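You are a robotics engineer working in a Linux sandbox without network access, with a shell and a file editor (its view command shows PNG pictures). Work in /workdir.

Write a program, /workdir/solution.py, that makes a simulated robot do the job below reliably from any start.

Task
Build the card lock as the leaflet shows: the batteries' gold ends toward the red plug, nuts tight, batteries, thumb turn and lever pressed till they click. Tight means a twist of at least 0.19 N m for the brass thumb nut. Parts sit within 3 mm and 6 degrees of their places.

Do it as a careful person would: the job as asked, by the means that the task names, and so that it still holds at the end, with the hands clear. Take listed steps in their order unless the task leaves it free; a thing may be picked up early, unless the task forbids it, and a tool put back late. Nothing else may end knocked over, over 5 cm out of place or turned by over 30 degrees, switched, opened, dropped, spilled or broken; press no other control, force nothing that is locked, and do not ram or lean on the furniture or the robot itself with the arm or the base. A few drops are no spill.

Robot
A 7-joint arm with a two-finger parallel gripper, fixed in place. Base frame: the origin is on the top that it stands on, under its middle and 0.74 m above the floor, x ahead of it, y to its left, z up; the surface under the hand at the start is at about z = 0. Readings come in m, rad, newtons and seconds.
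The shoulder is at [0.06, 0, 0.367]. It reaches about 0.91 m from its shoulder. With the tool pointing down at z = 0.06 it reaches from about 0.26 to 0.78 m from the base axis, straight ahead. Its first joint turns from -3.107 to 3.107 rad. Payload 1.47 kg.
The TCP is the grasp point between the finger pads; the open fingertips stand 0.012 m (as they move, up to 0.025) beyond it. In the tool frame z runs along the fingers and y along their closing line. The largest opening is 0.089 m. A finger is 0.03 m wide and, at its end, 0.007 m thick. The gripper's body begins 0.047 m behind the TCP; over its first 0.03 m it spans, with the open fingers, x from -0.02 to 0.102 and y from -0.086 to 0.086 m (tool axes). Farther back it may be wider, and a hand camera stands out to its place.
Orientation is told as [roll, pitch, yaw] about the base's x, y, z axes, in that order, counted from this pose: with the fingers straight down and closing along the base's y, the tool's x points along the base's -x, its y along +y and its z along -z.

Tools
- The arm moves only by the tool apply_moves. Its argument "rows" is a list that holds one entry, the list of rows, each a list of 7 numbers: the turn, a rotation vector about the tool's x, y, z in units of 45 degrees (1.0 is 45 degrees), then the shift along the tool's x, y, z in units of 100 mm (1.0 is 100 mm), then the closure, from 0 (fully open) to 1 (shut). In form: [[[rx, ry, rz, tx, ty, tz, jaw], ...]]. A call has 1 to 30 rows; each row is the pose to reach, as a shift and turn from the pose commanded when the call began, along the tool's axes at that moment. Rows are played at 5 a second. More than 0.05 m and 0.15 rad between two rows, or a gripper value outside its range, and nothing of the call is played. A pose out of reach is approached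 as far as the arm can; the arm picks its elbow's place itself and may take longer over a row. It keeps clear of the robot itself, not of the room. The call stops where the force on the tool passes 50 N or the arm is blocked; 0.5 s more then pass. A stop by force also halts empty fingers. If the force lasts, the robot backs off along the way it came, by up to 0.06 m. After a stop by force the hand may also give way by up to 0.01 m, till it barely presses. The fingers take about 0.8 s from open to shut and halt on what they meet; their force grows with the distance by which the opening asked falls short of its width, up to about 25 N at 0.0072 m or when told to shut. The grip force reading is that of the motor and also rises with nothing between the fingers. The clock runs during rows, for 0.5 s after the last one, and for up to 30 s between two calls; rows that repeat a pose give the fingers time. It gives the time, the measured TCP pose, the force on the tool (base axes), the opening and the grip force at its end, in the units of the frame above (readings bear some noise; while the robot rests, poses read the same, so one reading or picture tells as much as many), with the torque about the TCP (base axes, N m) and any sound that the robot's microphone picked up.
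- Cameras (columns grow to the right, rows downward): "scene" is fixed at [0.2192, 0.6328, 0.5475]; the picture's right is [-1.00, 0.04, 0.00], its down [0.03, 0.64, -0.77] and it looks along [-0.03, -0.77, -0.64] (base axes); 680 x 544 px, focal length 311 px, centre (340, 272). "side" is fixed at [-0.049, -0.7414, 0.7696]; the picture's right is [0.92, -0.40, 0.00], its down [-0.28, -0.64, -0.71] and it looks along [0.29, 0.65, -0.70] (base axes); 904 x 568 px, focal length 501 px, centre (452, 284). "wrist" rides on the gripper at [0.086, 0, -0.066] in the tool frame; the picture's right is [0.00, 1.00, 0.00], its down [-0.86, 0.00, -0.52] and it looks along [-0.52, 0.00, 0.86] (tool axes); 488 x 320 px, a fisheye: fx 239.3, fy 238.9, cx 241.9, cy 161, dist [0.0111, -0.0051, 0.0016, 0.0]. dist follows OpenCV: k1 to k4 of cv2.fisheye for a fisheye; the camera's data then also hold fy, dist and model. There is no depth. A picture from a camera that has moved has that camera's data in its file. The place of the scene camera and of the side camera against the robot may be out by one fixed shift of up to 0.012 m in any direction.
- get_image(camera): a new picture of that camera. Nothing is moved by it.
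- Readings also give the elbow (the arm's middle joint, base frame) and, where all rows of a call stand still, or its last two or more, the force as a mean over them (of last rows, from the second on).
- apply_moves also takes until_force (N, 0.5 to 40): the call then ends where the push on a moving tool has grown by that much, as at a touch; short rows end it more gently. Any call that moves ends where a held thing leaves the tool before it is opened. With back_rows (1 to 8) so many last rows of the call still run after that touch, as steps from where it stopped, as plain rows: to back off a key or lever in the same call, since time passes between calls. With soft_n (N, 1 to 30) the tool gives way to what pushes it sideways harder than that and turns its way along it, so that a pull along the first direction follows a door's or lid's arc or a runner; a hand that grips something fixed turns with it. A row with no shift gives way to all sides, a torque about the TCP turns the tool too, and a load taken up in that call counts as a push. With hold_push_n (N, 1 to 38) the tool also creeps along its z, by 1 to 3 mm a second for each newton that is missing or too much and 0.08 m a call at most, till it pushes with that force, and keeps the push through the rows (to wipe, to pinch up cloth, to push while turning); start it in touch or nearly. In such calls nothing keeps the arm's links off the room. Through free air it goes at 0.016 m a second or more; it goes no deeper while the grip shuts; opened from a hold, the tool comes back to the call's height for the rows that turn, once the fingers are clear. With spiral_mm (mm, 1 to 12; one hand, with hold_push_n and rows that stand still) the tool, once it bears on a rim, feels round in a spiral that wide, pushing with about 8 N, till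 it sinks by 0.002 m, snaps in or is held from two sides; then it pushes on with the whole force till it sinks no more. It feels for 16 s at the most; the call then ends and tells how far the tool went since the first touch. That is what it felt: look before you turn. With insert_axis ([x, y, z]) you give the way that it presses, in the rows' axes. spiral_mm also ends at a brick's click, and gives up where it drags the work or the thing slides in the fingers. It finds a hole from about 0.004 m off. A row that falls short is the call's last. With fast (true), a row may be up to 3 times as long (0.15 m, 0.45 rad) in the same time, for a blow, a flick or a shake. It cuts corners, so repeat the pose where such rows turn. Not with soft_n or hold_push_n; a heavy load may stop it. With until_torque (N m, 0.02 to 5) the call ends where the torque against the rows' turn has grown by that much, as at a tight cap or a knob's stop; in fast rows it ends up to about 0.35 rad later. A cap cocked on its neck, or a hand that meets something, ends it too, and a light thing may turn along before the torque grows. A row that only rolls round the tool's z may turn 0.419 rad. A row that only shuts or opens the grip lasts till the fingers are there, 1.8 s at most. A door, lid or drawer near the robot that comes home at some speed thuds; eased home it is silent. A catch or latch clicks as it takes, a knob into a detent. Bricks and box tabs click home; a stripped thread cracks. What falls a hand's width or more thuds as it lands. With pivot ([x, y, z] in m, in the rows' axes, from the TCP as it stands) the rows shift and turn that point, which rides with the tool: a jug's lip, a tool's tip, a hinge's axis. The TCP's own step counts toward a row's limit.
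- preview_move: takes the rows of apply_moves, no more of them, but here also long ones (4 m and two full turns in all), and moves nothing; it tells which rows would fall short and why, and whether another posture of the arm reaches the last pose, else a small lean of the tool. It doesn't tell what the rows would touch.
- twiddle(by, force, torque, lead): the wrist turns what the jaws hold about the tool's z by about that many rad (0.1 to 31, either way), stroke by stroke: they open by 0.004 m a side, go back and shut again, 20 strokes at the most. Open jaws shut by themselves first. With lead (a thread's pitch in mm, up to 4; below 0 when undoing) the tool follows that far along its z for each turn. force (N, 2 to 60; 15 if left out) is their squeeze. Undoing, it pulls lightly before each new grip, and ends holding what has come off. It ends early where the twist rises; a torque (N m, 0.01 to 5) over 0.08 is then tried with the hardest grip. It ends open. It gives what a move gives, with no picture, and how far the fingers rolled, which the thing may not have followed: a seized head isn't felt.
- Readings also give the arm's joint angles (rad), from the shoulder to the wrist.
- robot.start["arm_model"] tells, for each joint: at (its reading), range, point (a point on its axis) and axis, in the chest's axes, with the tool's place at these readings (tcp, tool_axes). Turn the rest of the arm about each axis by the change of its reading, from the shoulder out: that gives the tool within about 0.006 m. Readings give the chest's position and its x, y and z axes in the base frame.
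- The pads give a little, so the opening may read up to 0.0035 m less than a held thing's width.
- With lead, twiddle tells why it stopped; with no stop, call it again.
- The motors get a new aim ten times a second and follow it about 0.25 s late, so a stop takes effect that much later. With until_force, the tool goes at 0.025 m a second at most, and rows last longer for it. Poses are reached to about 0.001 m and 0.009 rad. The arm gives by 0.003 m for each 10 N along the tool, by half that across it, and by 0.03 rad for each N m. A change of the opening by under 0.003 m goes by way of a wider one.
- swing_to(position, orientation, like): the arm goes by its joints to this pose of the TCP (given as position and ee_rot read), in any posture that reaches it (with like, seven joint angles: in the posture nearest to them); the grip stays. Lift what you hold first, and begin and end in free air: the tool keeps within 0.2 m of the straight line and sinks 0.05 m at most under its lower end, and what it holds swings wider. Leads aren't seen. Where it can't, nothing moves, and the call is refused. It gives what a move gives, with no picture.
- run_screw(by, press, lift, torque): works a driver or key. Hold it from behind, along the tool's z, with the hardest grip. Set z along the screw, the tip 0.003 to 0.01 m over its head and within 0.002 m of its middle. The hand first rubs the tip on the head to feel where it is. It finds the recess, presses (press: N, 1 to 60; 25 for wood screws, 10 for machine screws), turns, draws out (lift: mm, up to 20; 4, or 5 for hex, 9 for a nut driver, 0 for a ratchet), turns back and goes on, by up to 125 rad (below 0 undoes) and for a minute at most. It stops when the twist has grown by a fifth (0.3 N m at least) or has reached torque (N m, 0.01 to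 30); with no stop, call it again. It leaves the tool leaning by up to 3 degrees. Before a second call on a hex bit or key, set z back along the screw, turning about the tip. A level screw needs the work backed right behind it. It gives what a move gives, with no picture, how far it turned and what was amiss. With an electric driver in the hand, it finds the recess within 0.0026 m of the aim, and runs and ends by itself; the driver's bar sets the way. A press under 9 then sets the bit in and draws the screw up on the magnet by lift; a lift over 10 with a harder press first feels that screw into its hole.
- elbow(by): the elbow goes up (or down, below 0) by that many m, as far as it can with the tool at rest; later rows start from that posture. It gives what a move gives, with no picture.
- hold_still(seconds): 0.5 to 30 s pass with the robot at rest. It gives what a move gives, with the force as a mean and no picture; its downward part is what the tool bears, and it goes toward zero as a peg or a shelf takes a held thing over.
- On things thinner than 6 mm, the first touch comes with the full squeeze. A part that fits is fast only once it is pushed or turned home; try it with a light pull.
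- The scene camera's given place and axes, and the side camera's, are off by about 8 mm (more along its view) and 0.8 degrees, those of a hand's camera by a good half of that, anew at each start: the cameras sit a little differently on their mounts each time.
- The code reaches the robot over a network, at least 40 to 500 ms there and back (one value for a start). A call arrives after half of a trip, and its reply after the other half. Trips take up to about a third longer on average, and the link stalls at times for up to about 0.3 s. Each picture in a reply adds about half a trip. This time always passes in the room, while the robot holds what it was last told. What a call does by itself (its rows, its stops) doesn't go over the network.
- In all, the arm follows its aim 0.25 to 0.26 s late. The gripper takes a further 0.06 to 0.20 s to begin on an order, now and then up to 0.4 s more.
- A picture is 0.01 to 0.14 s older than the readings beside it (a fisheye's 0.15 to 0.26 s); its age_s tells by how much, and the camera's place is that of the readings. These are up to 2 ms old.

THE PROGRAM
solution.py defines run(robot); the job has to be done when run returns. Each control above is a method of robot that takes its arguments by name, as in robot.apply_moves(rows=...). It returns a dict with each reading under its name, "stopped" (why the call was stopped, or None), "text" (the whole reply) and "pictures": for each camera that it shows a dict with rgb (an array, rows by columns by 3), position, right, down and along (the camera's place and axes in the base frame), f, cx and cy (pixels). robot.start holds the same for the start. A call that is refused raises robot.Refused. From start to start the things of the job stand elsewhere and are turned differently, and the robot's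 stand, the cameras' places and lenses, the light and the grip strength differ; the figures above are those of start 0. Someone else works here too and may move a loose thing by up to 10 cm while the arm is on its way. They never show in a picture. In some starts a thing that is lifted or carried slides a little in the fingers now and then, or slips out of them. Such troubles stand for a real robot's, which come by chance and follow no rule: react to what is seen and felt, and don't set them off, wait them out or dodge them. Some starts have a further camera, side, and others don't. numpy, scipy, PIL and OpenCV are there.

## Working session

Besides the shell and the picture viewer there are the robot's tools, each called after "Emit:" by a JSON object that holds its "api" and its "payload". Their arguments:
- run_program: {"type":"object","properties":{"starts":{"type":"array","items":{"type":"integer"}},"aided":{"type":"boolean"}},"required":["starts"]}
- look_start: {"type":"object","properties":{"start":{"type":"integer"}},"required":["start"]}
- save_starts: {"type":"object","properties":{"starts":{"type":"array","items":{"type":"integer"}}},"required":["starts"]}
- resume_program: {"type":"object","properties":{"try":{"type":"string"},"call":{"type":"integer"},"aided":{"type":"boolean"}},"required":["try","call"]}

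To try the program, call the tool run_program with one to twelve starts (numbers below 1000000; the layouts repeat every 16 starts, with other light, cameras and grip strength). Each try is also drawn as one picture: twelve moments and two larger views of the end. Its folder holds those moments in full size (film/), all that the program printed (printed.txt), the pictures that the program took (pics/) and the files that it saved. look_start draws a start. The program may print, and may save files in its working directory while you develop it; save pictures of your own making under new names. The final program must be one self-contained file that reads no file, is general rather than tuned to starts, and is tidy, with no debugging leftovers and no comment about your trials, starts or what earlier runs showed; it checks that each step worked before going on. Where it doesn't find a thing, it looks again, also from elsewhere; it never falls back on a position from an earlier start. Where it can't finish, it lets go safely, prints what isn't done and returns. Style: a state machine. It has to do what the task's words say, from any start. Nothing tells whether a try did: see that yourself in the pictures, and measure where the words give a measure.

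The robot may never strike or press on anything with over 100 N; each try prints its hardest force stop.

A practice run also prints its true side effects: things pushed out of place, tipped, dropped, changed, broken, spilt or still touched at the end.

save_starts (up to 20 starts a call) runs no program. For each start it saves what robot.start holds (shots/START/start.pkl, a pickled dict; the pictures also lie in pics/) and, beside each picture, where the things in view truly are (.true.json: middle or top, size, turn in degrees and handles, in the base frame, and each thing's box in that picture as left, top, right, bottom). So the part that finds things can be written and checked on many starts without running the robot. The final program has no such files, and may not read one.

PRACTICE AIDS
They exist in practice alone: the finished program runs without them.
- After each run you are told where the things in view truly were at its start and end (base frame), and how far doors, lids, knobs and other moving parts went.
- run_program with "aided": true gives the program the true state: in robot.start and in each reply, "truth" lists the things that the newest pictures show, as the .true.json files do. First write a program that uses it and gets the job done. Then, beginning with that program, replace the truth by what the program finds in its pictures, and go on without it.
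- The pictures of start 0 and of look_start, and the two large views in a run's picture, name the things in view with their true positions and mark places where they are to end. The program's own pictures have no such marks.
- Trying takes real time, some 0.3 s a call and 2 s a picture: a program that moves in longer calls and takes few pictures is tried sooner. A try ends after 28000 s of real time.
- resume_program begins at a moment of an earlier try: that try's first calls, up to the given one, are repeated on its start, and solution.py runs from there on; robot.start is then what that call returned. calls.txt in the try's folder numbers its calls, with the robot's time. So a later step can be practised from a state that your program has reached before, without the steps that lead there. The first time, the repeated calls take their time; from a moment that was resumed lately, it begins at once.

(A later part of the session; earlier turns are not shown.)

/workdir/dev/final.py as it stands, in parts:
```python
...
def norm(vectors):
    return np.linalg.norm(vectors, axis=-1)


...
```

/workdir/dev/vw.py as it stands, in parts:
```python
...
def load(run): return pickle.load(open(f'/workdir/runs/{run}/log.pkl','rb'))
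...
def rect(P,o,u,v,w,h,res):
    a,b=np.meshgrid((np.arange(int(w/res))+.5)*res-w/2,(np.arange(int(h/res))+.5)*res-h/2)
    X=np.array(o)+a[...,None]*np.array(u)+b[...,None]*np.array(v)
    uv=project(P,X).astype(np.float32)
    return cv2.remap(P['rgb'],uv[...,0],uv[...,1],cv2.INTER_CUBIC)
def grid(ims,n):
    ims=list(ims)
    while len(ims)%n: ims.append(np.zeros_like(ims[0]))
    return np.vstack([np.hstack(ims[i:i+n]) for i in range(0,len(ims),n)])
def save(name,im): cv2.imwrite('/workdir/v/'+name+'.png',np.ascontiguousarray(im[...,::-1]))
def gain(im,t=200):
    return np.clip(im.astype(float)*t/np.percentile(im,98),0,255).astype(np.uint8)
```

Emit:
{"api": "run_program", "payload": {"starts": [200,201,202,203,204,205,206,207,208,209,210,211]}}

```text
start 200: the program ran to its end; ended at 1577 s after 658 calls; force stops 0; side effects: none; picture: runs/040_start200/film.png
truly, at the start (base frame, m): square spindle middle [0.236, -0.51, 0.027], turned -90.0 degrees; brass cam middle [0.32, -0.563, 0.006], turned -78.0 degrees; motor unit middle [0.098, -0.387, 0.009], turned 136.0 degrees; reader board middle [0.449, 0.047, 0.007], turned 145.0 degrees; battery holder middle [0.253, 0.074, 0.009], turned -72.0 degrees; lock cover middle [0.385, -0.311, 0.014], turned -85.0 degrees; blue battery middle [0.438, 0.241, 0.007], turned -74.0 degrees; blue battery middle [0.355, -0.098, 0.007], turned -86.0 degrees; blue battery middle [0.13, 0.258, 0.007], turned -13.0 degrees; blue battery middle [0.343, 0.235, 0.007], turned -180.0 degrees; brass thumb nut middle [0.354, 0.166, 0.007], turned -47.0 degrees; brass thumb nut middle [0.225, -0.65, 0.007], turned -106.0 degrees; thumb turn middle [0.423, -0.551, 0.014], turned 34.0 degrees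; lever handle middle [0.407, -0.636, 0.02], turned 89.0 degrees; leaflet middle [0.589, -0.245, 0.133], turned -90.0 degrees
truly, at the end (base frame, m): square spindle middle [0.276, -0.35, 0.07], turned -90.0 degrees; brass cam middle [0.276, -0.351, 0.064], turned -90.0 degrees; motor unit middle [0.276, -0.301, 0.056], turned 90.0 degrees; reader board middle [0.275, -0.258, 0.059], turned -90.0 degrees; battery holder middle [0.276, -0.176, 0.056], turned -90.0 degrees; lock cover middle [0.276, -0.25, 0.06], turned -90.0 degrees; blue battery middle [0.261, -0.149, 0.058], turned -91.0 degrees; blue battery middle [0.261, -0.203, 0.058], turned -90.0 degrees; blue battery middle [0.291, -0.149, 0.058], turned -91.0 degrees; brass thumb nut middle [0.276, -0.107, 0.081], turned -123.0 degrees; brass thumb nut middle [0.276, -0.393, 0.081], turned -128.0 degrees; thumb turn middle [0.276, -0.3, 0.088], turned 90.0 degrees; lever handle middle [0.327, -0.35, 0.094], turned -90.0 degrees; leaflet middle [0.589, -0.245, 0.133], turned -90.0 degrees
The lock is built.

start 201: the program ran to its end; ended at 2038 s after 980 calls; force stops 0; side effects: none; picture: runs/040_start201/film.png
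truly, at the start (base frame, m): square spindle middle [0.186, -0.41, 0.027], turned -90.0 degrees; brass cam middle [0.442, -0.449, 0.006], turned 93.0 degrees; motor unit middle [0.112, -0.643, 0.009], turned 83.0 degrees; reader board middle [0.215, 0.331, 0.007], turned -92.0 degrees; battery holder middle [0.179, 0.166, 0.009], turned 110.0 degrees; lock cover middle [0.358, -0.189, 0.014], turned -79.0 degrees; blue battery middle [0.394, 0.103, 0.007], turned -165.0 degrees; blue battery middle [0.385, 0.159, 0.007], turned -121.0 degrees; blue battery middle [0.326, 0.029, 0.007], turned -35.0 degrees; blue battery middle [0.308, 0.268, 0.007], turned 79.0 degrees; brass thumb nut middle [0.476, 0.101, 0.007], turned -169.0 degrees; brass thumb nut middle [0.342, -0.496, 0.007], turned -135.0 degrees; thumb turn middle [0.412, -0.511, 0.014], turned -73.0 degrees; lever handle middle [0.107, -0.546, 0.02], turned 78.0 degrees; leaflet middle [0.53, -0.15, 0.133], turned -90.0 degrees
truly, at the end (base frame, m): square spindle middle [0.226, -0.25, 0.07], turned -89.0 degrees; brass cam middle [0.226, -0.251, 0.064], turned 91.0 degrees; motor unit middle [0.226, -0.201, 0.056], turned -90.0 degrees; battery holder middle [0.226, -0.077, 0.056], turned -90.0 degrees; lock cover middle [0.226, -0.15, 0.06], turned -90.0 degrees; blue battery middle [0.211, -0.104, 0.058], turned -90.0 degrees; blue battery middle [0.241, -0.049, 0.058], turned -90.0 degrees; blue battery middle [0.241, -0.104, 0.058], turned -90.0 degrees; blue battery middle [0.211, -0.049, 0.058], turned -90.0 degrees; brass thumb nut middle [0.226, -0.293, 0.081], turned 36.0 degrees; brass thumb nut middle [0.226, -0.007, 0.081], turned 145.0 degrees; thumb turn middle [0.226, -0.2,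 0.088], turned -90.0 degrees; lever handle middle [0.276, -0.25, 0.094], turned -90.0 degrees; leaflet middle [0.53, -0.15, 0.133], turned -90.0 degrees
Setback: the part slipped out of the fingers
The lock is built.

start 202: the program ran to its end; ended at 1747 s after 896 calls; force stops 3, the hardest at 50 N; side effects: none; picture: runs/040_start202/film.png
truly, at the start (base frame, m): square spindle middle [0.236, -0.41, 0.027], turned -90.0 degrees; brass cam middle [0.247, -0.571, 0.006], turned 95.0 degrees; motor unit middle [0.404, -0.529, 0.009], turned -42.0 degrees; reader board middle [0.21, 0.309, 0.007], turned 114.0 degrees; battery holder middle [0.163, 0.142, 0.009], turned -90.0 degrees; lock cover middle [0.413, -0.147, 0.014], turned 94.0 degrees; blue battery middle [0.343, 0.285, 0.007], turned -123.0 degrees; blue battery middle [0.215, 0.391, 0.007], turned 166.0 degrees; blue battery middle [0.399, 0.138, 0.01], turned -44.0 degrees; blue battery middle [0.447, 0.074, 0.007], turned 15.0 degrees; brass thumb nut middle [0.519, 0.1, 0.007], turned -104.0 degrees; brass thumb nut middle [0.376, -0.349, 0.007], turned -45.0 degrees; thumb turn middle [0.096, -0.261, 0.014], turned 2.0 degrees; lever handle middle [0.27, -0.488, 0.02], turned -60.0 degrees
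truly, at the end (base frame, m): square spindle middle [0.276, -0.25, 0.07], turned -90.0 degrees; brass cam middle [0.276, -0.25, 0.064], turned 90.0 degrees; motor unit middle [0.276, -0.201, 0.056], turned -90.0 degrees; reader board middle [0.275, -0.158, 0.059], turned -90.0 degrees; battery holder middle [0.276, -0.076, 0.056], turned -90.0 degrees; lock cover middle [0.276, -0.15, 0.06], turned -90.0 degrees; blue battery middle [0.261, -0.049, 0.058], turned -90.0 degrees; blue battery middle [0.261, -0.103, 0.058], turned -90.0 degrees; blue battery middle [0.291, -0.103, 0.058], turned -90.0 degrees; blue battery middle [0.291, -0.049, 0.058], turned -90.0 degrees; brass thumb nut middle [0.276, -0.293, 0.081], turned -175.0 degrees; brass thumb nut middle [0.276, -0.007, 0.081], turned -6.0 degrees; thumb turn middle [0.276, -0.2, 0.088], turned 90.0 degrees; lever handle middle [0.326, -0.25, 0.094], turned -90.0 degrees; leaflet middle [0.588, -0.178, 0.133], turned -88.0 degrees
Setback: the part slipped out of the fingers
Setback: the hand was stopped: stopped in row 1: the force on the tool passed its limit at 50 N (the readings are from after the stop); the commanded pose is now the measured one
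Setback: the arm was stopped: the force on the tool passed its limit at 50 N (the readings are from after the stop); the commanded pose is now the measured one
Setback: the part slipped out of the fingers
Setback: the part slipped out of the fingers
The lock is built.

start 203: the program ran to its end; ended at 1708 s after 821 calls; force stops 0; side effects: none; picture: runs/040_start203/film.png
truly, at the start (base frame, m): square spindle middle [0.236, -0.11, 0.027], turned -90.0 degrees; brass cam middle [0.386, -0.004, 0.006], turned -147.0 degrees; motor unit middle [0.384, -0.242, 0.009], turned -32.0 degrees; reader board middle [0.216, 0.403, 0.007], turned 147.0 degrees; battery holder middle [0.194, 0.618, 0.009], turned -96.0 degrees; lock cover middle [0.384, 0.197, 0.014], turned -87.0 degrees; blue battery middle [0.281, 0.593, 0.007], turned -16.0 degrees; blue battery middle [0.467, 0.526, 0.007], turned 40.0 degrees; blue battery middle [0.574, 0.34, 0.007], turned 108.0 degrees; blue battery middle [0.354, 0.499, 0.011], turned 121.0 degrees; brass thumb nut middle [0.04, 0.494, 0.007], turned -4.0 degrees; brass thumb nut middle [0.175, -0.027, 0.007], turned -66.0 degrees; thumb turn middle [0.345, -0.1, 0.014], turned 18.0 degrees; lever handle middle [0.502, -0.218, 0.02], turned -101.0 degrees
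truly, at the end (base frame, m): square spindle middle [0.276, 0.05, 0.07], turned -90.0 degrees; brass cam middle [0.276, 0.049, 0.064], turned -179.0 degrees; motor unit middle [0.275, 0.099, 0.056], turned 90.0 degrees; reader board middle [0.276, 0.143, 0.059], turned -90.0 degrees; battery holder middle [0.276, 0.224, 0.056], turned -90.0 degrees; lock cover middle [0.275, 0.15, 0.06], turned -90.0 degrees; blue battery middle [0.261, 0.252, 0.058], turned -90.0 degrees; blue battery middle [0.291, 0.252, 0.058], turned -90.0 degrees; blue battery middle [0.291, 0.197, 0.058], turned -90.0 degrees; blue battery middle [0.261, 0.197, 0.058], turned -90.0 degrees; brass thumb nut middle [0.276, 0.293, 0.081], turned -57.0 degrees; brass thumb nut middle [0.276, 0.007, 0.081], turned -18.0 degrees; thumb turn middle [0.275, 0.1, 0.088], turned 90.0 degrees; lever handle middle [0.326, 0.05, 0.094], turned -90.0 degrees; leaflet middle [0.548, 0.066, 0.133], turned -89.0 degrees
Setback: the part slipped out of the fingers
Setback: no way to the nut
Setback: the part slipped out of the fingers
The lock is built.

start 204: the program ran to its end; ended at 2021 s after 1028 calls; force stops 0; side effects: none; picture: runs/040_start204/film.png
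truly, at the start (base frame, m): square spindle middle [0.018, -0.315, 0.027], turned -135.0 degrees; brass cam middle [-0.211, -0.364, 0.006], turned -88.0 degrees; motor unit middle [0.143, -0.446, 0.009], turned 103.0 degrees; reader board middle [0.338, 0.185, 0.007], turned -89.0 degrees; battery holder middle [0.407, 0.037, 0.009], turned 7.0 degrees; lock cover middle [0.272, -0.275, 0.014], turned 42.0 degrees; blue battery middle [0.603, -0.103, 0.007], turned -164.0 degrees; blue battery middle [0.547, -0.055, 0.007], turned -152.0 degrees; blue battery middle [0.68, -0.081, 0.007], turned 119.0 degrees; blue battery middle [0.593, 0.107, 0.007], turned -8.0 degrees; brass thumb nut middle [0.498, 0.1, 0.007], turned 135.0 degrees; brass thumb nut middle [-0.006, -0.169, 0.007], turned -115.0 degrees; thumb turn middle [0.036, -0.443, 0.014], turned -84.0 degrees; lever handle middle [0.067, -0.578, 0.02], turned 10.0 degrees
truly, at the end (base frame, m): square spindle middle [0.16, -0.231, 0.07], turned -135.0 degrees; brass cam middle [0.159, -0.231, 0.064], turned -48.0 degrees; motor unit middle [0.196, -0.196, 0.056], turned 46.0 degrees; reader board middle [0.225, -0.165, 0.059], turned -135.0 degrees; battery holder middle [0.283, -0.107, 0.056], turned -135.0 degrees; lock cover middle [0.231, -0.16, 0.06], turned -135.0 degrees; blue battery middle [0.275, -0.137, 0.058], turned -134.0 degrees; blue battery middle [0.292, -0.077, 0.058], turned -135.0 degrees; blue battery middle [0.253, -0.116, 0.058], turned -134.0 degrees; blue battery middle [0.313, -0.098, 0.058], turned -135.0 degrees; brass thumb nut middle [0.332, -0.059, 0.081], turned 100.0 degrees; brass thumb nut middle [0.129, -0.261, 0.081], turned -126.0 degrees; thumb turn middle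 [0.195, -0.196, 0.088], turned -135.0 degrees; lever handle middle [0.196, -0.266, 0.094], turned -135.0 degrees; leaflet middle [0.443, -0.349, 0.133], turned -131.0 degrees
The lock is built.

start 205: the program ran to its end; ended at 1384 s after 589 calls; force stops 0; side effects: none; picture: runs/040_start205/film.png
truly, at the start (base frame, m): square spindle middle [0.089, -0.245, 0.027], turned -135.0 degrees; brass cam middle [0.15, -0.281, 0.006], turned -145.0 degrees; motor unit middle [0.063, -0.411, 0.009], turned 117.0 degrees; reader board middle [0.486, 0.257, 0.007], turned 31.0 degrees; battery holder middle [0.469, 0.128, 0.009], turned 88.0 degrees; lock cover middle [0.322, -0.227, 0.014], turned -138.0 degrees; blue battery middle [0.785, 0.144, 0.007], turned 144.0 degrees; blue battery middle [0.647, 0.207, 0.007], turned -50.0 degrees; blue battery middle [0.68, 0.074, 0.007], turned 179.0 degrees; blue battery middle [0.255, 0.118, 0.007], turned -134.0 degrees; brass thumb nut middle [0.663, 0.139, 0.007], turned -35.0 degrees; brass thumb nut middle [-0.003, -0.424, 0.007], turned -32.0 degrees; thumb turn middle [0.169, -0.389, 0.014], turned -47.0 degrees; lever handle middle [0.035, -0.273, 0.02], turned 24.0 degrees; leaflet middle [0.507, -0.267, 0.133], turned -135.0 degrees
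truly, at the end (base frame, m): square spindle middle [0.231, -0.16, 0.07], turned -135.0 degrees; brass cam middle [0.231, -0.16, 0.064], turned -135.0 degrees; motor unit middle [0.266, -0.124, 0.056], turned -135.0 degrees; reader board middle [0.296, -0.095, 0.059], turned -135.0 degrees; battery holder middle [0.354, -0.036, 0.056], turned -135.0 degrees; lock cover middle [0.302, -0.089, 0.06], turned -135.0 degrees; blue battery middle [0.345, -0.066, 0.058], turned -135.0 degrees; blue battery middle [0.363, -0.007, 0.058], turned -135.0 degrees; blue battery middle [0.324, -0.045, 0.058], turned -134.0 degrees; blue battery middle [0.384, -0.028, 0.058], turned -135.0 degrees; brass thumb nut middle [0.402, 0.012, 0.081], turned -80.0 degrees; brass thumb nut middle [0.2, -0.19, 0.081], turned -20.0 degrees; thumb turn middle [0.266, -0.124, 0.088], turned 45.0 degrees; lever handle middle [0.267, -0.195, 0.094], turned -135.0 degrees; leaflet middle [0.507, -0.267, 0.133], turned -135.0 degrees
The lock is built.

start 206: the program ran to its end; ended at 1266 s after 605 calls; force stops 0; side effects: none; picture: runs/040_start206/film.png
truly, at the start (base frame, m): square spindle middle [0.236, -0.11, 0.027], turned -90.0 degrees; brass cam middle [0.529, -0.101, 0.006], turned 48.0 degrees; motor unit middle [0.17, -0.082, 0.009], turned -134.0 degrees; reader board middle [0.354, 0.573, 0.007], turned 87.0 degrees; battery holder middle [0.154, 0.456, 0.009], turned -62.0 degrees; lock cover middle [0.378, 0.179, 0.014], turned -92.0 degrees; blue battery middle [0.464, 0.266, 0.007], turned -112.0 degrees; blue battery middle [0.489, 0.493, 0.007], turned 57.0 degrees; blue battery middle [0.157, 0.361, 0.007], turned -153.0 degrees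; blue battery middle [0.212, 0.57, 0.007], turned -132.0 degrees; brass thumb nut middle [0.106, 0.56, 0.007], turned -45.0 degrees; brass thumb nut middle [0.314, -0.35, 0.007], turned 169.0 degrees; thumb turn middle [0.187, -0.27, 0.014], turned -106.0 degrees; lever handle middle [0.391, -0.156, 0.02], turned -143.0 degrees; leaflet middle [0.593, 0.157, 0.133], turned -91.0 degrees
truly, at the end (base frame, m): square spindle middle [0.276, 0.05, 0.07], turned -90.0 degrees; brass cam middle [0.276, 0.05, 0.064], turned 90.0 degrees; motor unit middle [0.275, 0.099, 0.056], turned -91.0 degrees; reader board middle [0.277, 0.142, 0.059], turned -90.0 degrees; battery holder middle [0.276, 0.224, 0.056], turned -90.0 degrees; lock cover middle [0.276, 0.15, 0.06], turned -90.0 degrees; blue battery middle [0.261, 0.251, 0.058], turned -90.0 degrees; blue battery middle [0.291, 0.197, 0.058], turned -90.0 degrees; blue battery middle [0.261, 0.197, 0.058], turned -89.0 degrees; blue battery middle [0.291, 0.251, 0.058], turned -90.0 degrees; brass thumb nut middle [0.276, 0.293, 0.081], turned -102.0 degrees; brass thumb nut middle [0.276, 0.007, 0.081], turned -142.0 degrees; thumb turn middle [0.276, 0.1, 0.088], turned -90.0 degrees; lever handle middle [0.327, 0.05, 0.094], turned -90.0 degrees; leaflet middle [0.593, 0.157, 0.133], turned -91.0 degrees
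The lock is built.

start 207: the program ran to its end; ended at 1603 s after 819 calls; force stops 0; side effects: none; picture: runs/040_start207/film.png
truly, at the start (base frame, m): square spindle middle [0.236, -0.41, 0.027], turned -90.0 degrees; brass cam middle [0.136, -0.241, 0.006], turned -29.0 degrees; motor unit middle [0.166, -0.527, 0.009], turned -37.0 degrees; reader board middle [0.479, 0.156, 0.007], turned -138.0 degrees; battery holder middle [0.192, 0.144, 0.009], turned -67.0 degrees; lock cover middle [0.41, -0.21, 0.014], turned -88.0 degrees; blue battery middle [0.486, 0.242, 0.007], turned -155.0 degrees; blue battery middle [0.263, 0.215, 0.007], turned -97.0 degrees; blue battery middle [0.384, 0.307, 0.007], turned 155.0 degrees; blue battery middle [0.201, 0.365, 0.007], turned -53.0 degrees; brass thumb nut middle [0.365, 0.362, 0.007], turned -44.0 degrees; brass thumb nut middle [0.34, -0.543, 0.007], turned -110.0 degrees; thumb turn middle [0.29, -0.382, 0.014], turned 155.0 degrees; lever handle middle [0.507, -0.424, 0.02], turned -175.0 degrees; leaflet middle [0.583, -0.122, 0.133], turned -92.0 degrees
truly, at the end (base frame, m): square spindle middle [0.276, -0.25, 0.07], turned -89.0 degrees; brass cam middle [0.275, -0.25, 0.064], turned 1.0 degrees; motor unit middle [0.276, -0.201, 0.056], turned -90.0 degrees; reader board middle [0.275, -0.158, 0.059], turned -90.0 degrees; battery holder middle [0.276, -0.076, 0.056], turned -90.0 degrees; lock cover middle [0.276, -0.15, 0.06], turned -90.0 degrees; blue battery middle [0.291, -0.103, 0.058], turned -91.0 degrees; blue battery middle [0.261, -0.103, 0.058], turned -90.0 degrees; blue battery middle [0.261, -0.049, 0.058], turned -90.0 degrees; blue battery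 middle [0.291, -0.049, 0.058], turned -90.0 degrees; brass thumb nut middle [0.276, -0.007, 0.081], turned -111.0 degrees; brass thumb nut middle [0.276, -0.293, 0.081], turned -138.0 degrees; thumb turn middle [0.276, -0.2, 0.088], turned 90.0 degrees; lever handle middle [0.326, -0.25, 0.094], turned -90.0 degrees; leaflet middle [0.583, -0.122, 0.133], turned -92.0 degrees
The lock is built.

start 208: the program ran to its end; ended at 1520 s after 765 calls; force stops 0; side effects: none; picture: runs/040_start208/film.png
truly, at the start (base frame, m): square spindle middle [0.236, -0.31, 0.027], turned -90.0 degrees; brass cam middle [0.211, -0.373, 0.006], turned 2.0 degrees; motor unit middle [0.146, -0.501, 0.009], turned -99.0 degrees; reader board middle [0.28, 0.424, 0.007], turned 78.0 degrees; battery holder middle [0.198, 0.288, 0.009], turned 173.0 degrees; lock cover middle [0.419, -0.046, 0.014], turned -93.0 degrees; blue battery middle [0.479, 0.322, 0.007], turned 132.0 degrees; blue battery middle [0.44, 0.17, 0.007], turned -67.0 degrees; blue battery middle [0.084, 0.323, 0.007], turned -54.0 degrees; blue battery middle [0.187, 0.188, 0.007], turned 134.0 degrees; brass thumb nut middle [0.328, 0.155, 0.007], turned 45.0 degrees; brass thumb nut middle [0.152, -0.114, 0.007], turned -12.0 degrees; thumb turn middle [0.224, -0.471, 0.014], turned -150.0 degrees; lever handle middle [0.4, -0.387, 0.02], turned -128.0 degrees; leaflet middle [0.598, -0.005, 0.133], turned -90.0 degrees
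truly, at the end (base frame, m): square spindle middle [0.276, -0.15, 0.07], turned -89.0 degrees; brass cam middle [0.276, -0.151, 0.064], turned 3.0 degrees; motor unit middle [0.276, -0.101, 0.056], turned -90.0 degrees; reader board middle [0.276, -0.058, 0.059], turned -90.0 degrees; battery holder middle [0.276, 0.024, 0.056], turned -90.0 degrees; lock cover middle [0.276, -0.05, 0.06], turned -90.0 degrees; blue battery middle [0.261, 0.051, 0.058], turned -90.0 degrees; blue battery middle [0.291, 0.051, 0.058], turned -90.0 degrees; blue battery middle [0.291, -0.003, 0.058], turned -90.0 degrees; brass thumb nut middle [0.276, 0.093, 0.081], turned 17.0 degrees; brass thumb nut middle [0.276, -0.193, 0.081], turned 9.0 degrees; thumb turn middle [0.276, -0.1, 0.088], turned -90.0 degrees; lever handle middle [0.327, -0.151, 0.094], turned -90.0 degrees; leaflet middle [0.598, -0.005, 0.133], turned -90.0 degrees
Setback: the part slipped out of the fingers
The lock is built.

start 209: the program ran to its end; ended at 1429 s after 676 calls; force stops 0; side effects: none; picture: runs/040_start209/film.png
truly, at the start (base frame, m): square spindle middle [0.236, -0.41, 0.027], turned -90.0 degrees; brass cam middle [0.44, -0.645, 0.006], turned -97.0 degrees; motor unit middle [0.176, -0.364, 0.009], turned -8.0 degrees; reader board middle [0.198, 0.358, 0.007], turned 165.0 degrees; battery holder middle [0.235, 0.226, 0.009], turned -71.0 degrees; lock cover middle [0.396, -0.162, 0.014], turned 87.0 degrees; blue battery middle [0.313, 0.246, 0.007], turned 64.0 degrees; blue battery middle [0.329, 0.148, 0.011], turned -17.0 degrees; blue battery middle [0.463, 0.168, 0.007], turned 83.0 degrees; blue battery middle [0.426, 0.259, 0.007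], turned 89.0 degrees; brass thumb nut middle [0.488, 0.226, 0.007], turned 9.0 degrees; brass thumb nut middle [0.111, -0.541, 0.007], turned -128.0 degrees; thumb turn middle [0.235, -0.603, 0.014], turned -63.0 degrees; lever handle middle [0.39, -0.493, 0.02], turned 73.0 degrees
truly, at the end (base frame, m): square spindle middle [0.276, -0.25, 0.07], turned -90.0 degrees; brass cam middle [0.275, -0.249, 0.064], turned -87.0 degrees; motor unit middle [0.276, -0.201, 0.056], turned 90.0 degrees; reader board middle [0.276, -0.158, 0.059], turned -90.0 degrees; battery holder middle [0.276, -0.076, 0.056], turned -90.0 degrees; lock cover middle [0.276, -0.15, 0.06], turned -90.0 degrees; blue battery middle [0.261, -0.049, 0.058], turned -90.0 degrees; blue battery middle [0.291, -0.104, 0.058], turned -91.0 degrees; blue battery middle [0.291, -0.049, 0.058], turned -90.0 degrees; blue battery middle [0.262, -0.104, 0.058], turned -90.0 degrees; brass thumb nut middle [0.276, -0.007, 0.081], turned -36.0 degrees; brass thumb nut middle [0.276, -0.293, 0.081], turned -113.0 degrees; thumb turn middle [0.276, -0.2, 0.088], turned -90.0 degrees; lever handle middle [0.326, -0.25, 0.094], turned -90.0 degrees; leaflet middle [0.567, -0.146, 0.133], turned -86.0 degrees
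The lock is built.

start 210: the program ran to its end; ended at 2131 s after 924 calls; force stops 0; side effects: none; picture: runs/040_start210/film.png
truly, at the start (base frame, m): square spindle middle [0.186, -0.46, 0.027], turned -90.0 degrees; brass cam middle [0.168, -0.547, 0.006], turned 172.0 degrees; motor unit middle [0.104, -0.462, 0.009], turned 103.0 degrees; reader board middle [0.069, 0.245, 0.007], turned 142.0 degrees; battery holder middle [0.179, 0.079, 0.009], turned -92.0 degrees; lock cover middle [0.383, -0.198, 0.014], turned -92.0 degrees; blue battery middle [0.226, 0.112, 0.007], turned 125.0 degrees; blue battery middle [0.372, 0.003, 0.007], turned -157.0 degrees; blue battery middle [0.151, -0.058, 0.007], turned -126.0 degrees; blue battery middle [0.436, 0.107, 0.007], turned -61.0 degrees; brass thumb nut middle [0.222, 0.257, 0.007], turned -37.0 degrees; brass thumb nut middle [0.363, -0.5, 0.007], turned -143.0 degrees; thumb turn middle [0.133, -0.361, 0.014], turned 74.0 degrees; lever handle middle [0.47, -0.57, 0.02], turned -100.0 degrees; leaflet middle [0.538, -0.215, 0.133], turned -90.0 degrees
truly, at the end (base frame, m): square spindle middle [0.226, -0.3, 0.07], turned -89.0 degrees; brass cam middle [0.226, -0.301, 0.064], turned -179.0 degrees; motor unit middle [0.226, -0.251, 0.056], turned 90.0 degrees; battery holder middle [0.226, -0.127, 0.056], turned -90.0 degrees; lock cover middle [0.226, -0.2, 0.06], turned -90.0 degrees; blue battery middle [0.211, -0.154, 0.058], turned -90.0 degrees; blue battery middle [0.241, -0.099, 0.058], turned -91.0 degrees; blue battery middle [0.241, -0.154, 0.058], turned -90.0 degrees; blue battery middle [0.211, -0.099, 0.058], turned -90.0 degrees; brass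 thumb nut middle [0.226, -0.057, 0.081], turned 111.0 degrees; brass thumb nut middle [0.226, -0.343, 0.081], turned 174.0 degrees; thumb turn middle [0.226, -0.25, 0.088], turned 90.0 degrees; lever handle middle [0.276, -0.3, 0.094], turned -90.0 degrees; leaflet middle [0.538, -0.215, 0.133], turned -90.0 degrees
Setback: a pose was out of reach
Setback: the hand was stopped: stopped in row 1: the force on the tool changed by as much as was asked; the commanded pose now lies on the row's line, as far along as the tool got
Setback: a pose was out of reach
Setback: no way to the battery
Setback: the hand was stopped: stopped in row 2: the force on the tool changed by as much as was asked; the commanded pose now lies on the row's line, as far along as the tool got
The lock is built.

start 211: the program ran to its end; ended at 1856 s after 983 calls; force stops 0; side effects: none; picture: runs/040_start211/film.png
truly, at the start (base frame, m): square spindle middle [0.236, -0.46, 0.027], turned -90.0 degrees; brass cam middle [0.078, -0.255, 0.006], turned -167.0 degrees; motor unit middle [0.373, -0.617, 0.009], turned 157.0 degrees; reader board middle [0.466, 0.139, 0.007], turned -113.0 degrees; battery holder middle [0.201, 0.065, 0.009], turned -63.0 degrees; lock cover middle [0.429, -0.218, 0.014], turned -89.0 degrees; blue battery middle [0.425, 0.3, 0.007], turned -115.0 degrees; blue battery middle [0.316, 0.264, 0.007], turned -76.0 degrees; blue battery middle [0.166, 0.203, 0.007], turned -68.0 degrees; blue battery middle [0.288, 0.326, 0.007], turned -140.0 degrees; brass thumb nut middle [0.367, 0.229, 0.007], turned 53.0 degrees; brass thumb nut middle [0.132, -0.39, 0.007], turned 144.0 degrees; thumb turn middle [0.272, -0.601, 0.014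], turned -159.0 degrees; lever handle middle [0.346, -0.439, 0.02], turned 17.0 degrees; leaflet middle [0.597, -0.222, 0.133], turned -89.0 degrees
truly, at the end (base frame, m): square spindle middle [0.276, -0.3, 0.07], turned -90.0 degrees; brass cam middle [0.276, -0.3, 0.064], turned -90.0 degrees; motor unit middle [0.275, -0.251, 0.056], turned 90.0 degrees; reader board middle [0.276, -0.209, 0.059], turned -90.0 degrees; battery holder middle [0.276, -0.126, 0.056], turned -90.0 degrees; lock cover middle [0.275, -0.2, 0.06], turned -90.0 degrees; blue battery middle [0.261, -0.099, 0.058], turned -90.0 degrees; blue battery middle [0.261, -0.153, 0.058], turned -91.0 degrees; blue battery middle [0.291, -0.153, 0.058], turned -91.0 degrees; blue battery middle [0.291, -0.099, 0.058], turned -90.0 degrees; brass thumb nut middle [0.276, -0.057, 0.081], turned 12.0 degrees; brass thumb nut middle [0.276, -0.343, 0.081], turned 131.0 degrees; thumb turn middle [0.276, -0.25, 0.088], turned -90.0 degrees; lever handle middle [0.326, -0.3, 0.094], turned -90.0 degrees; leaflet middle [0.597, -0.222, 0.133], turned -89.0 degrees
Setback: the spindle is no longer in the fingers
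Setback: the part slipped out of the fingers
Setback: the cam is no longer in the fingers
Setback: the part slipped out of the fingers
Setback: the part slipped out of the fingers
Setback: the part slipped out of the fingers
The lock is built.
```

```bash
cd /workdir; cmp solution.py old/final_040.py && echo same; ls runs/040_start200 runs/040_start200/film; ls runs/040_start200/pics | wc -l; head -5 runs/040_start200/calls.txt | cut -c1-250; grep -n "twiddle" runs/040_start200/calls.txt | cut -c1-250
```

```text
same
runs/040_start200:
calls.txt
film
film.png
pics
printed.txt
solution.py

runs/040_start200/film:
00_0s.png
01_38s.png
02_117s.png
03_163s.png
04_228s.png
05_355s.png
06_488s.png
07_752s.png
08_880s.png
09_1066s.png
10_1363s.png
11_1577s.png
234
1 1.0 s apply_moves
2 5.0 s swing_to
3 6.4 s hold_still
4 6.8 s get_image
5 9.0 s swing_to
502:502 1065.5 s twiddle
504:504 1126.9 s twiddle
506:506 1150.6 s twiddle
546:546 1285.8 s twiddle
548:548 1363.0 s twiddle
```

View /workdir/runs/040_start200/film.png

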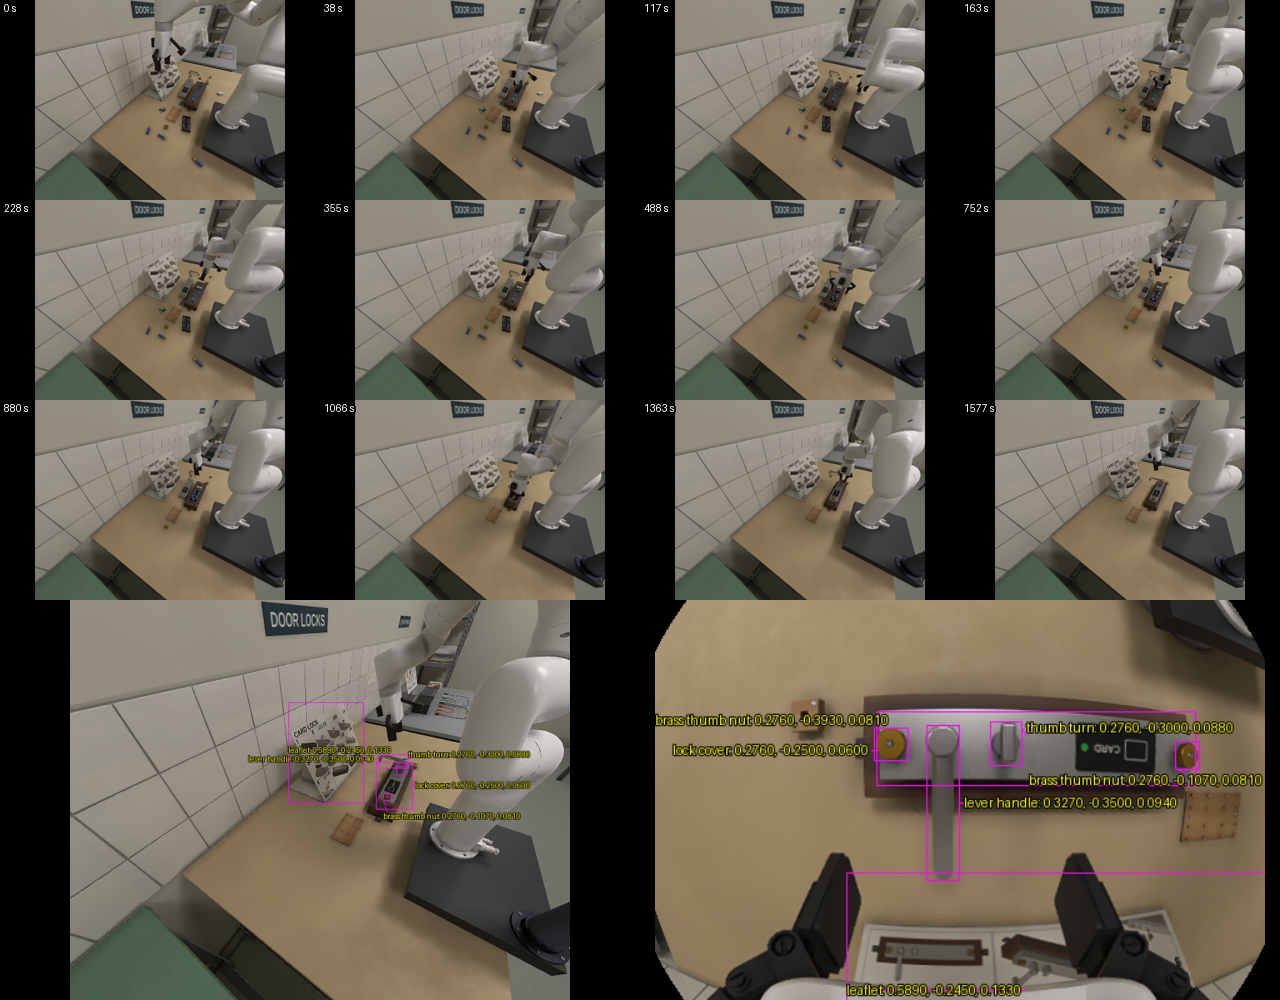

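```bash
cd /workdir; ls runs/040_start200/pics | head -6; ls runs/040_start200/pics | tail -4; cat runs/040_start200/pics/$(ls runs/040_start200/pics | grep json | tail -1); echo; cat dev/vw.py | head -30
```

```text
000_scene.json
000_scene.png
000_side.json
000_side.png
000_wrist.json
000_wrist.png
714_wrist.json
714_wrist.png
717_wrist.json
717_wrist.png
{"position": [0.2748, -0.34, 0.2761], "right": [-0.0026, 1.0, 0.0043], "down": [0.9897, 0.0019, 0.1433], "along": [0.1433, 0.0046, -0.9897], "f": 239.3, "cx": 241.9, "cy": 161.0, "fy": 238.9, "dist": [0.0111, -0.0051, 0.0016, 0.0], "model": "fisheye", "age_s": 0.163}
import pickle,cv2,numpy as np
def load(run): return pickle.load(open(f'/workdir/runs/{run}/log.pkl','rb'))
def project(P,X):
    X=np.asarray(X,float)-P['position']
    x=X@P['right']; y=X@P['down']; z=X@P['along']
    if P.get('model')=='fisheye':
        r=np.hypot(x,y)+1e-12; th=np.arctan2(r,z); k=P['dist']; t2=th*th
        td=th*(1+t2*(k[0]+t2*(k[1]+t2*(k[2]+t2*k[3]))))
        return np.stack([P['f']*td*x/r+P['cx'],P['fy']*td*y/r+P['cy']],-1)
    return np.stack([P['f']*x/z+P['cx'],P['f']*y/z+P['cy']],-1)
def rect(P,o,u,v,w,h,res):
    a,b=np.meshgrid((np.arange(int(w/res))+.5)*res-w/2,(np.arange(int(h/res))+.5)*res-h/2)
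    X=np.array(o)+a[...,None]*np.array(u)+b[...,None]*np.array(v)
    uv=project(P,X).astype(np.float32)
    return cv2.remap(P['rgb'],uv[...,0],uv[...,1],cv2.INTER_CUBIC)
def grid(ims,n):
    ims=list(ims)
    while len(ims)%n: ims.append(np.zeros_like(ims[0]))
    return np.vstack([np.hstack(ims[i:i+n]) for i in range(0,len(ims),n)])
def save(name,im): cv2.imwrite('/workdir/v/'+name+'.png',np.ascontiguousarray(im[...,::-1]))
def gain(im,t=200):
    return np.clip(im.astype(float)*t/np.percentile(im,98),0,255).astype(np.uint8)
```

```bash
cd /workdir; cat > dev/t112.py <<'E'
import sys,glob,json
exec(open('/workdir/dev/vw.py').read())
L={8:(276,-250,-90),9:(226,-150,-90),10:(276,-150,-90),11:(276,150,-90),12:(231,-160,-135),13:(302,-89,-135),14:(276,150,-90),15:(276,-150,-90),0:(276,-50,-90),1:(276,-150,-90),2:(226,-200,-90),3:(276,-200,-90)}
for k in (4,5,6,7):
    for f in glob.glob(f'/workdir/shots/{k}/**/*.true.json',recursive=True):
        pass
ims=[]
for run in sys.argv[1:]:
    s=int(run.split('start')[1]); x,y,yaw=L[s%16]; a=np.radians(yaw)
    u=np.array([np.cos(a),np.sin(a),0]); v=np.array([np.sin(a),-np.cos(a),0]); o=np.array([x,y,0])/1e3
    def pic(f):
        P={k:(np.array(w) if isinstance(w,list) else w) for k,w in json.load(open(f[:-3]+'json')).items()}
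        P['rgb']=cv2.imread(f)[...,::-1]; return P
    files=sorted(glob.glob(f'/workdir/runs/{run}/pics/*_wrist.png'),key=lambda f:int(f.split('/')[-1].split('_')[0]))
    good=[]
    for f in files:
        P=pic(f); d=o+[0,0,.05]-P['position']
        if .19<np.linalg.norm(d)<.3 and d@P['along']/np.linalg.norm(d)>.93: good.append((f,P))
    def blue(P):
        im=rect(P,o+[0,0,.06]-.074*u,u,v,.112,.052,.001).astype(float); b=(im[...,2]>1.35*im[...,0])&(im[...,2]>45)
        return min(b[r,c].mean() for r in (slice(0,26),slice(26,52)) for c in (slice(0,56),slice(56,112)))
    opened=[g for g in good if blue(g[1])>.1]
    top=lambda gs:max(gs,key=lambda g:-(o+[0,0,.05]-g[1]['position'])[2]/np.linalg.norm(o+[0,0,.05]-g[1]['position']))
    row=[]
    for g,z in((top(opened[-3:]),.058),(top(good[-3:]),.08)):
        im=gain(rect(g[1],o+[0,0,z],u,v,.36,.085,.0006)); im=np.ascontiguousarray(im)
        cv2.putText(im,f"{s} #{g[0].split('/')[-1][:4]}",(3,12),0,.45,(255,255,0),1); row.append(im)
    ims+=row
save('a',grid(ims,2))
E
timeout 280 python3 dev/t112.py $(ls runs | grep ^040_)
```

```text
(no output)
```

View /workdir/v/a.png

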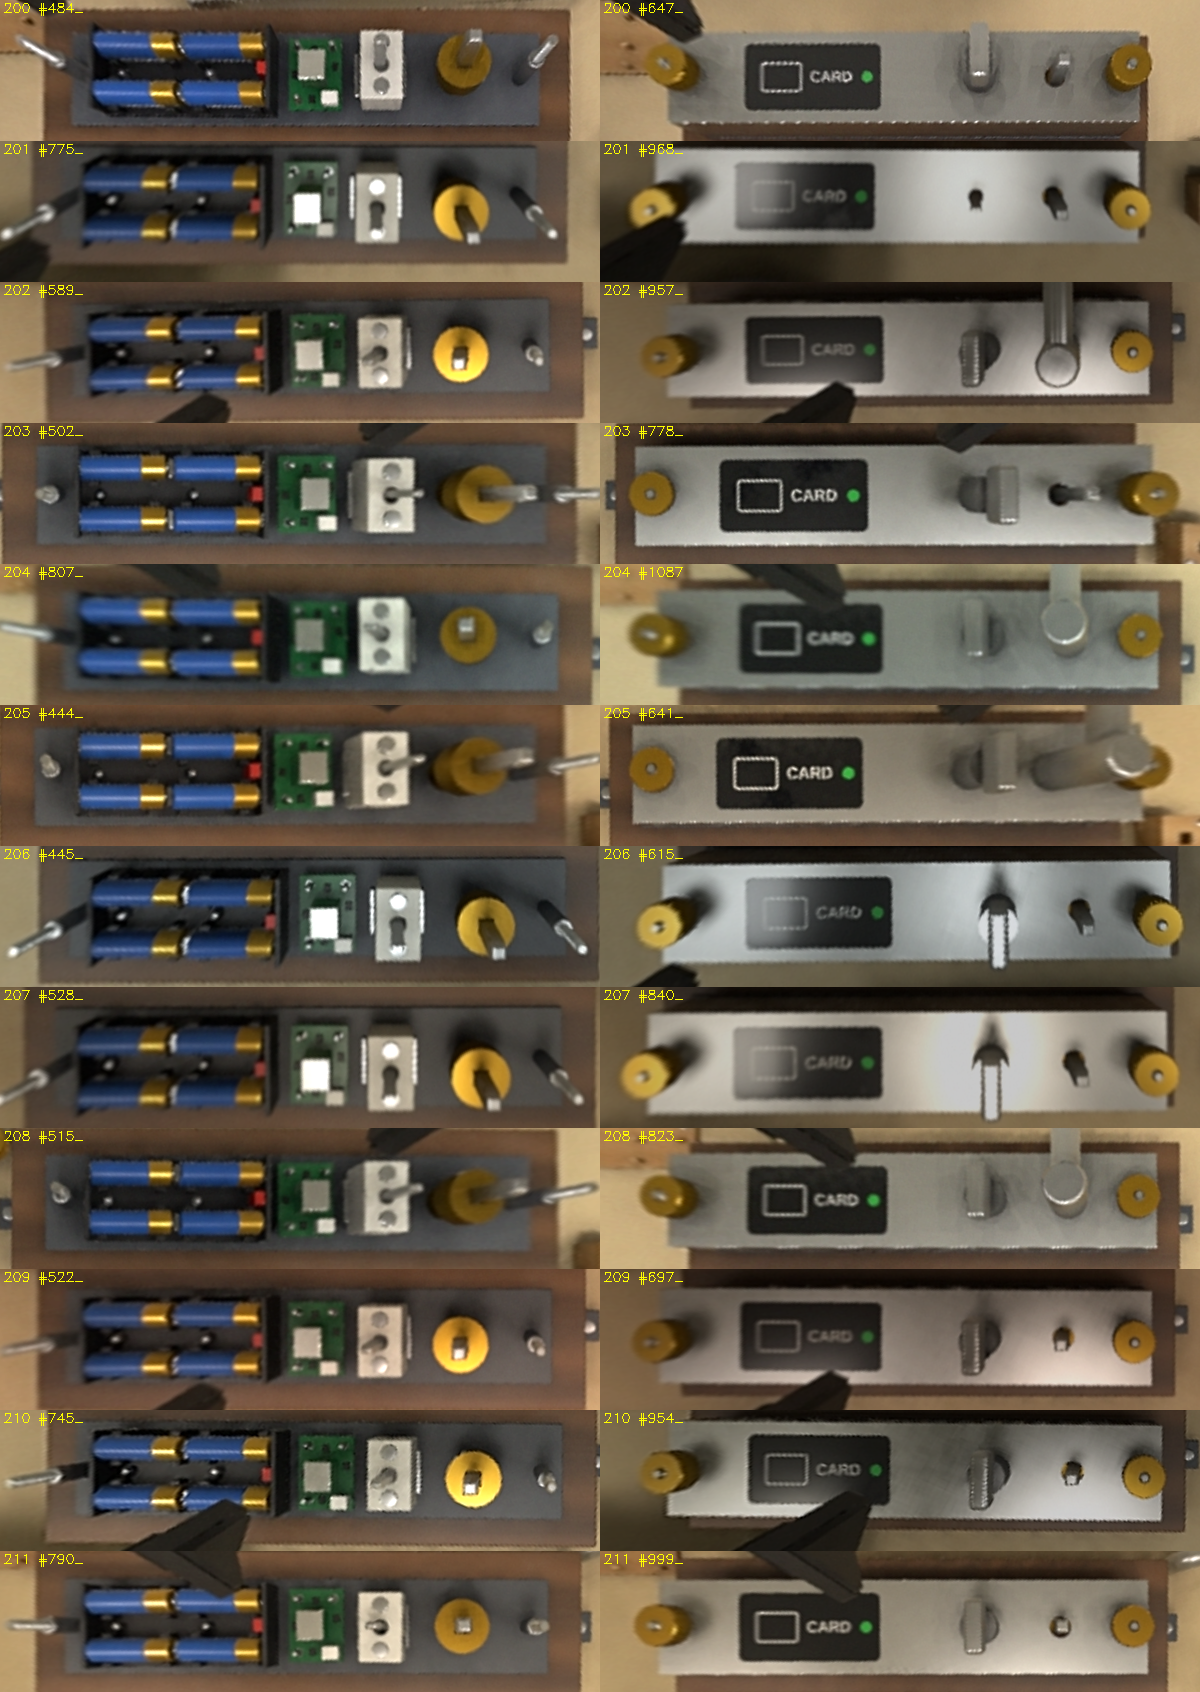

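```bash
cd /workdir; python3 - <<'E'
import cv2,glob,numpy as np
exec(open('/workdir/dev/vw.py').read())
ims=[]
for r in sorted(glob.glob('runs/040_*')):
    f=sorted(glob.glob(r+'/pics/*_wrist.png'),key=lambda f:int(f.split('/')[-1].split('_')[0]))[-1]
    im=np.ascontiguousarray(gain(cv2.imread(f)[:290,44:444,::-1])); cv2.putText(im,r[-3:],(30,40),0,.6,(255,255,0),2); ims.append(im)
save('a',grid(ims,3))
E
grep -h "pop" runs/039_*/log.txt | wc -l; for r in runs/039_*; do echo $r $(grep -o "heard': '[a-z, ]*\|^#[0-9]* take [a-z]*" $r/log.txt | sed "s/heard': '//; s/#[0-9]* take //" | tail -9 | tr '\n' ' '); done
```

```text
3
runs/039_start160 snap cover nut nut nut thumb snap lever snap
runs/039_start161 battery snap cover nut nut thumb snap lever snap
runs/039_start163 battery snap cover nut nut thumb snap lever snap
runs/039_start165 nut nut nut nut nut thumb snap lever snap
runs/039_start166 battery snap cover nut nut thumb snap lever snap
runs/039_start167 snap cover nut nut nut thumb snap lever snap
runs/039_start168 snap cover nut nut thumb snap lever lever snap
runs/039_start169 snap pop snap pop snap pop snap lever snap
runs/039_start171 snap cover nut nut nut thumb snap lever snap
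runs/039_start172 snap cover nut nut nut thumb snap lever snap
runs/039_start173 battery snap cover nut nut thumb snap lever snap
runs/039_start178 reader battery battery battery snap battery snap battery snap
```

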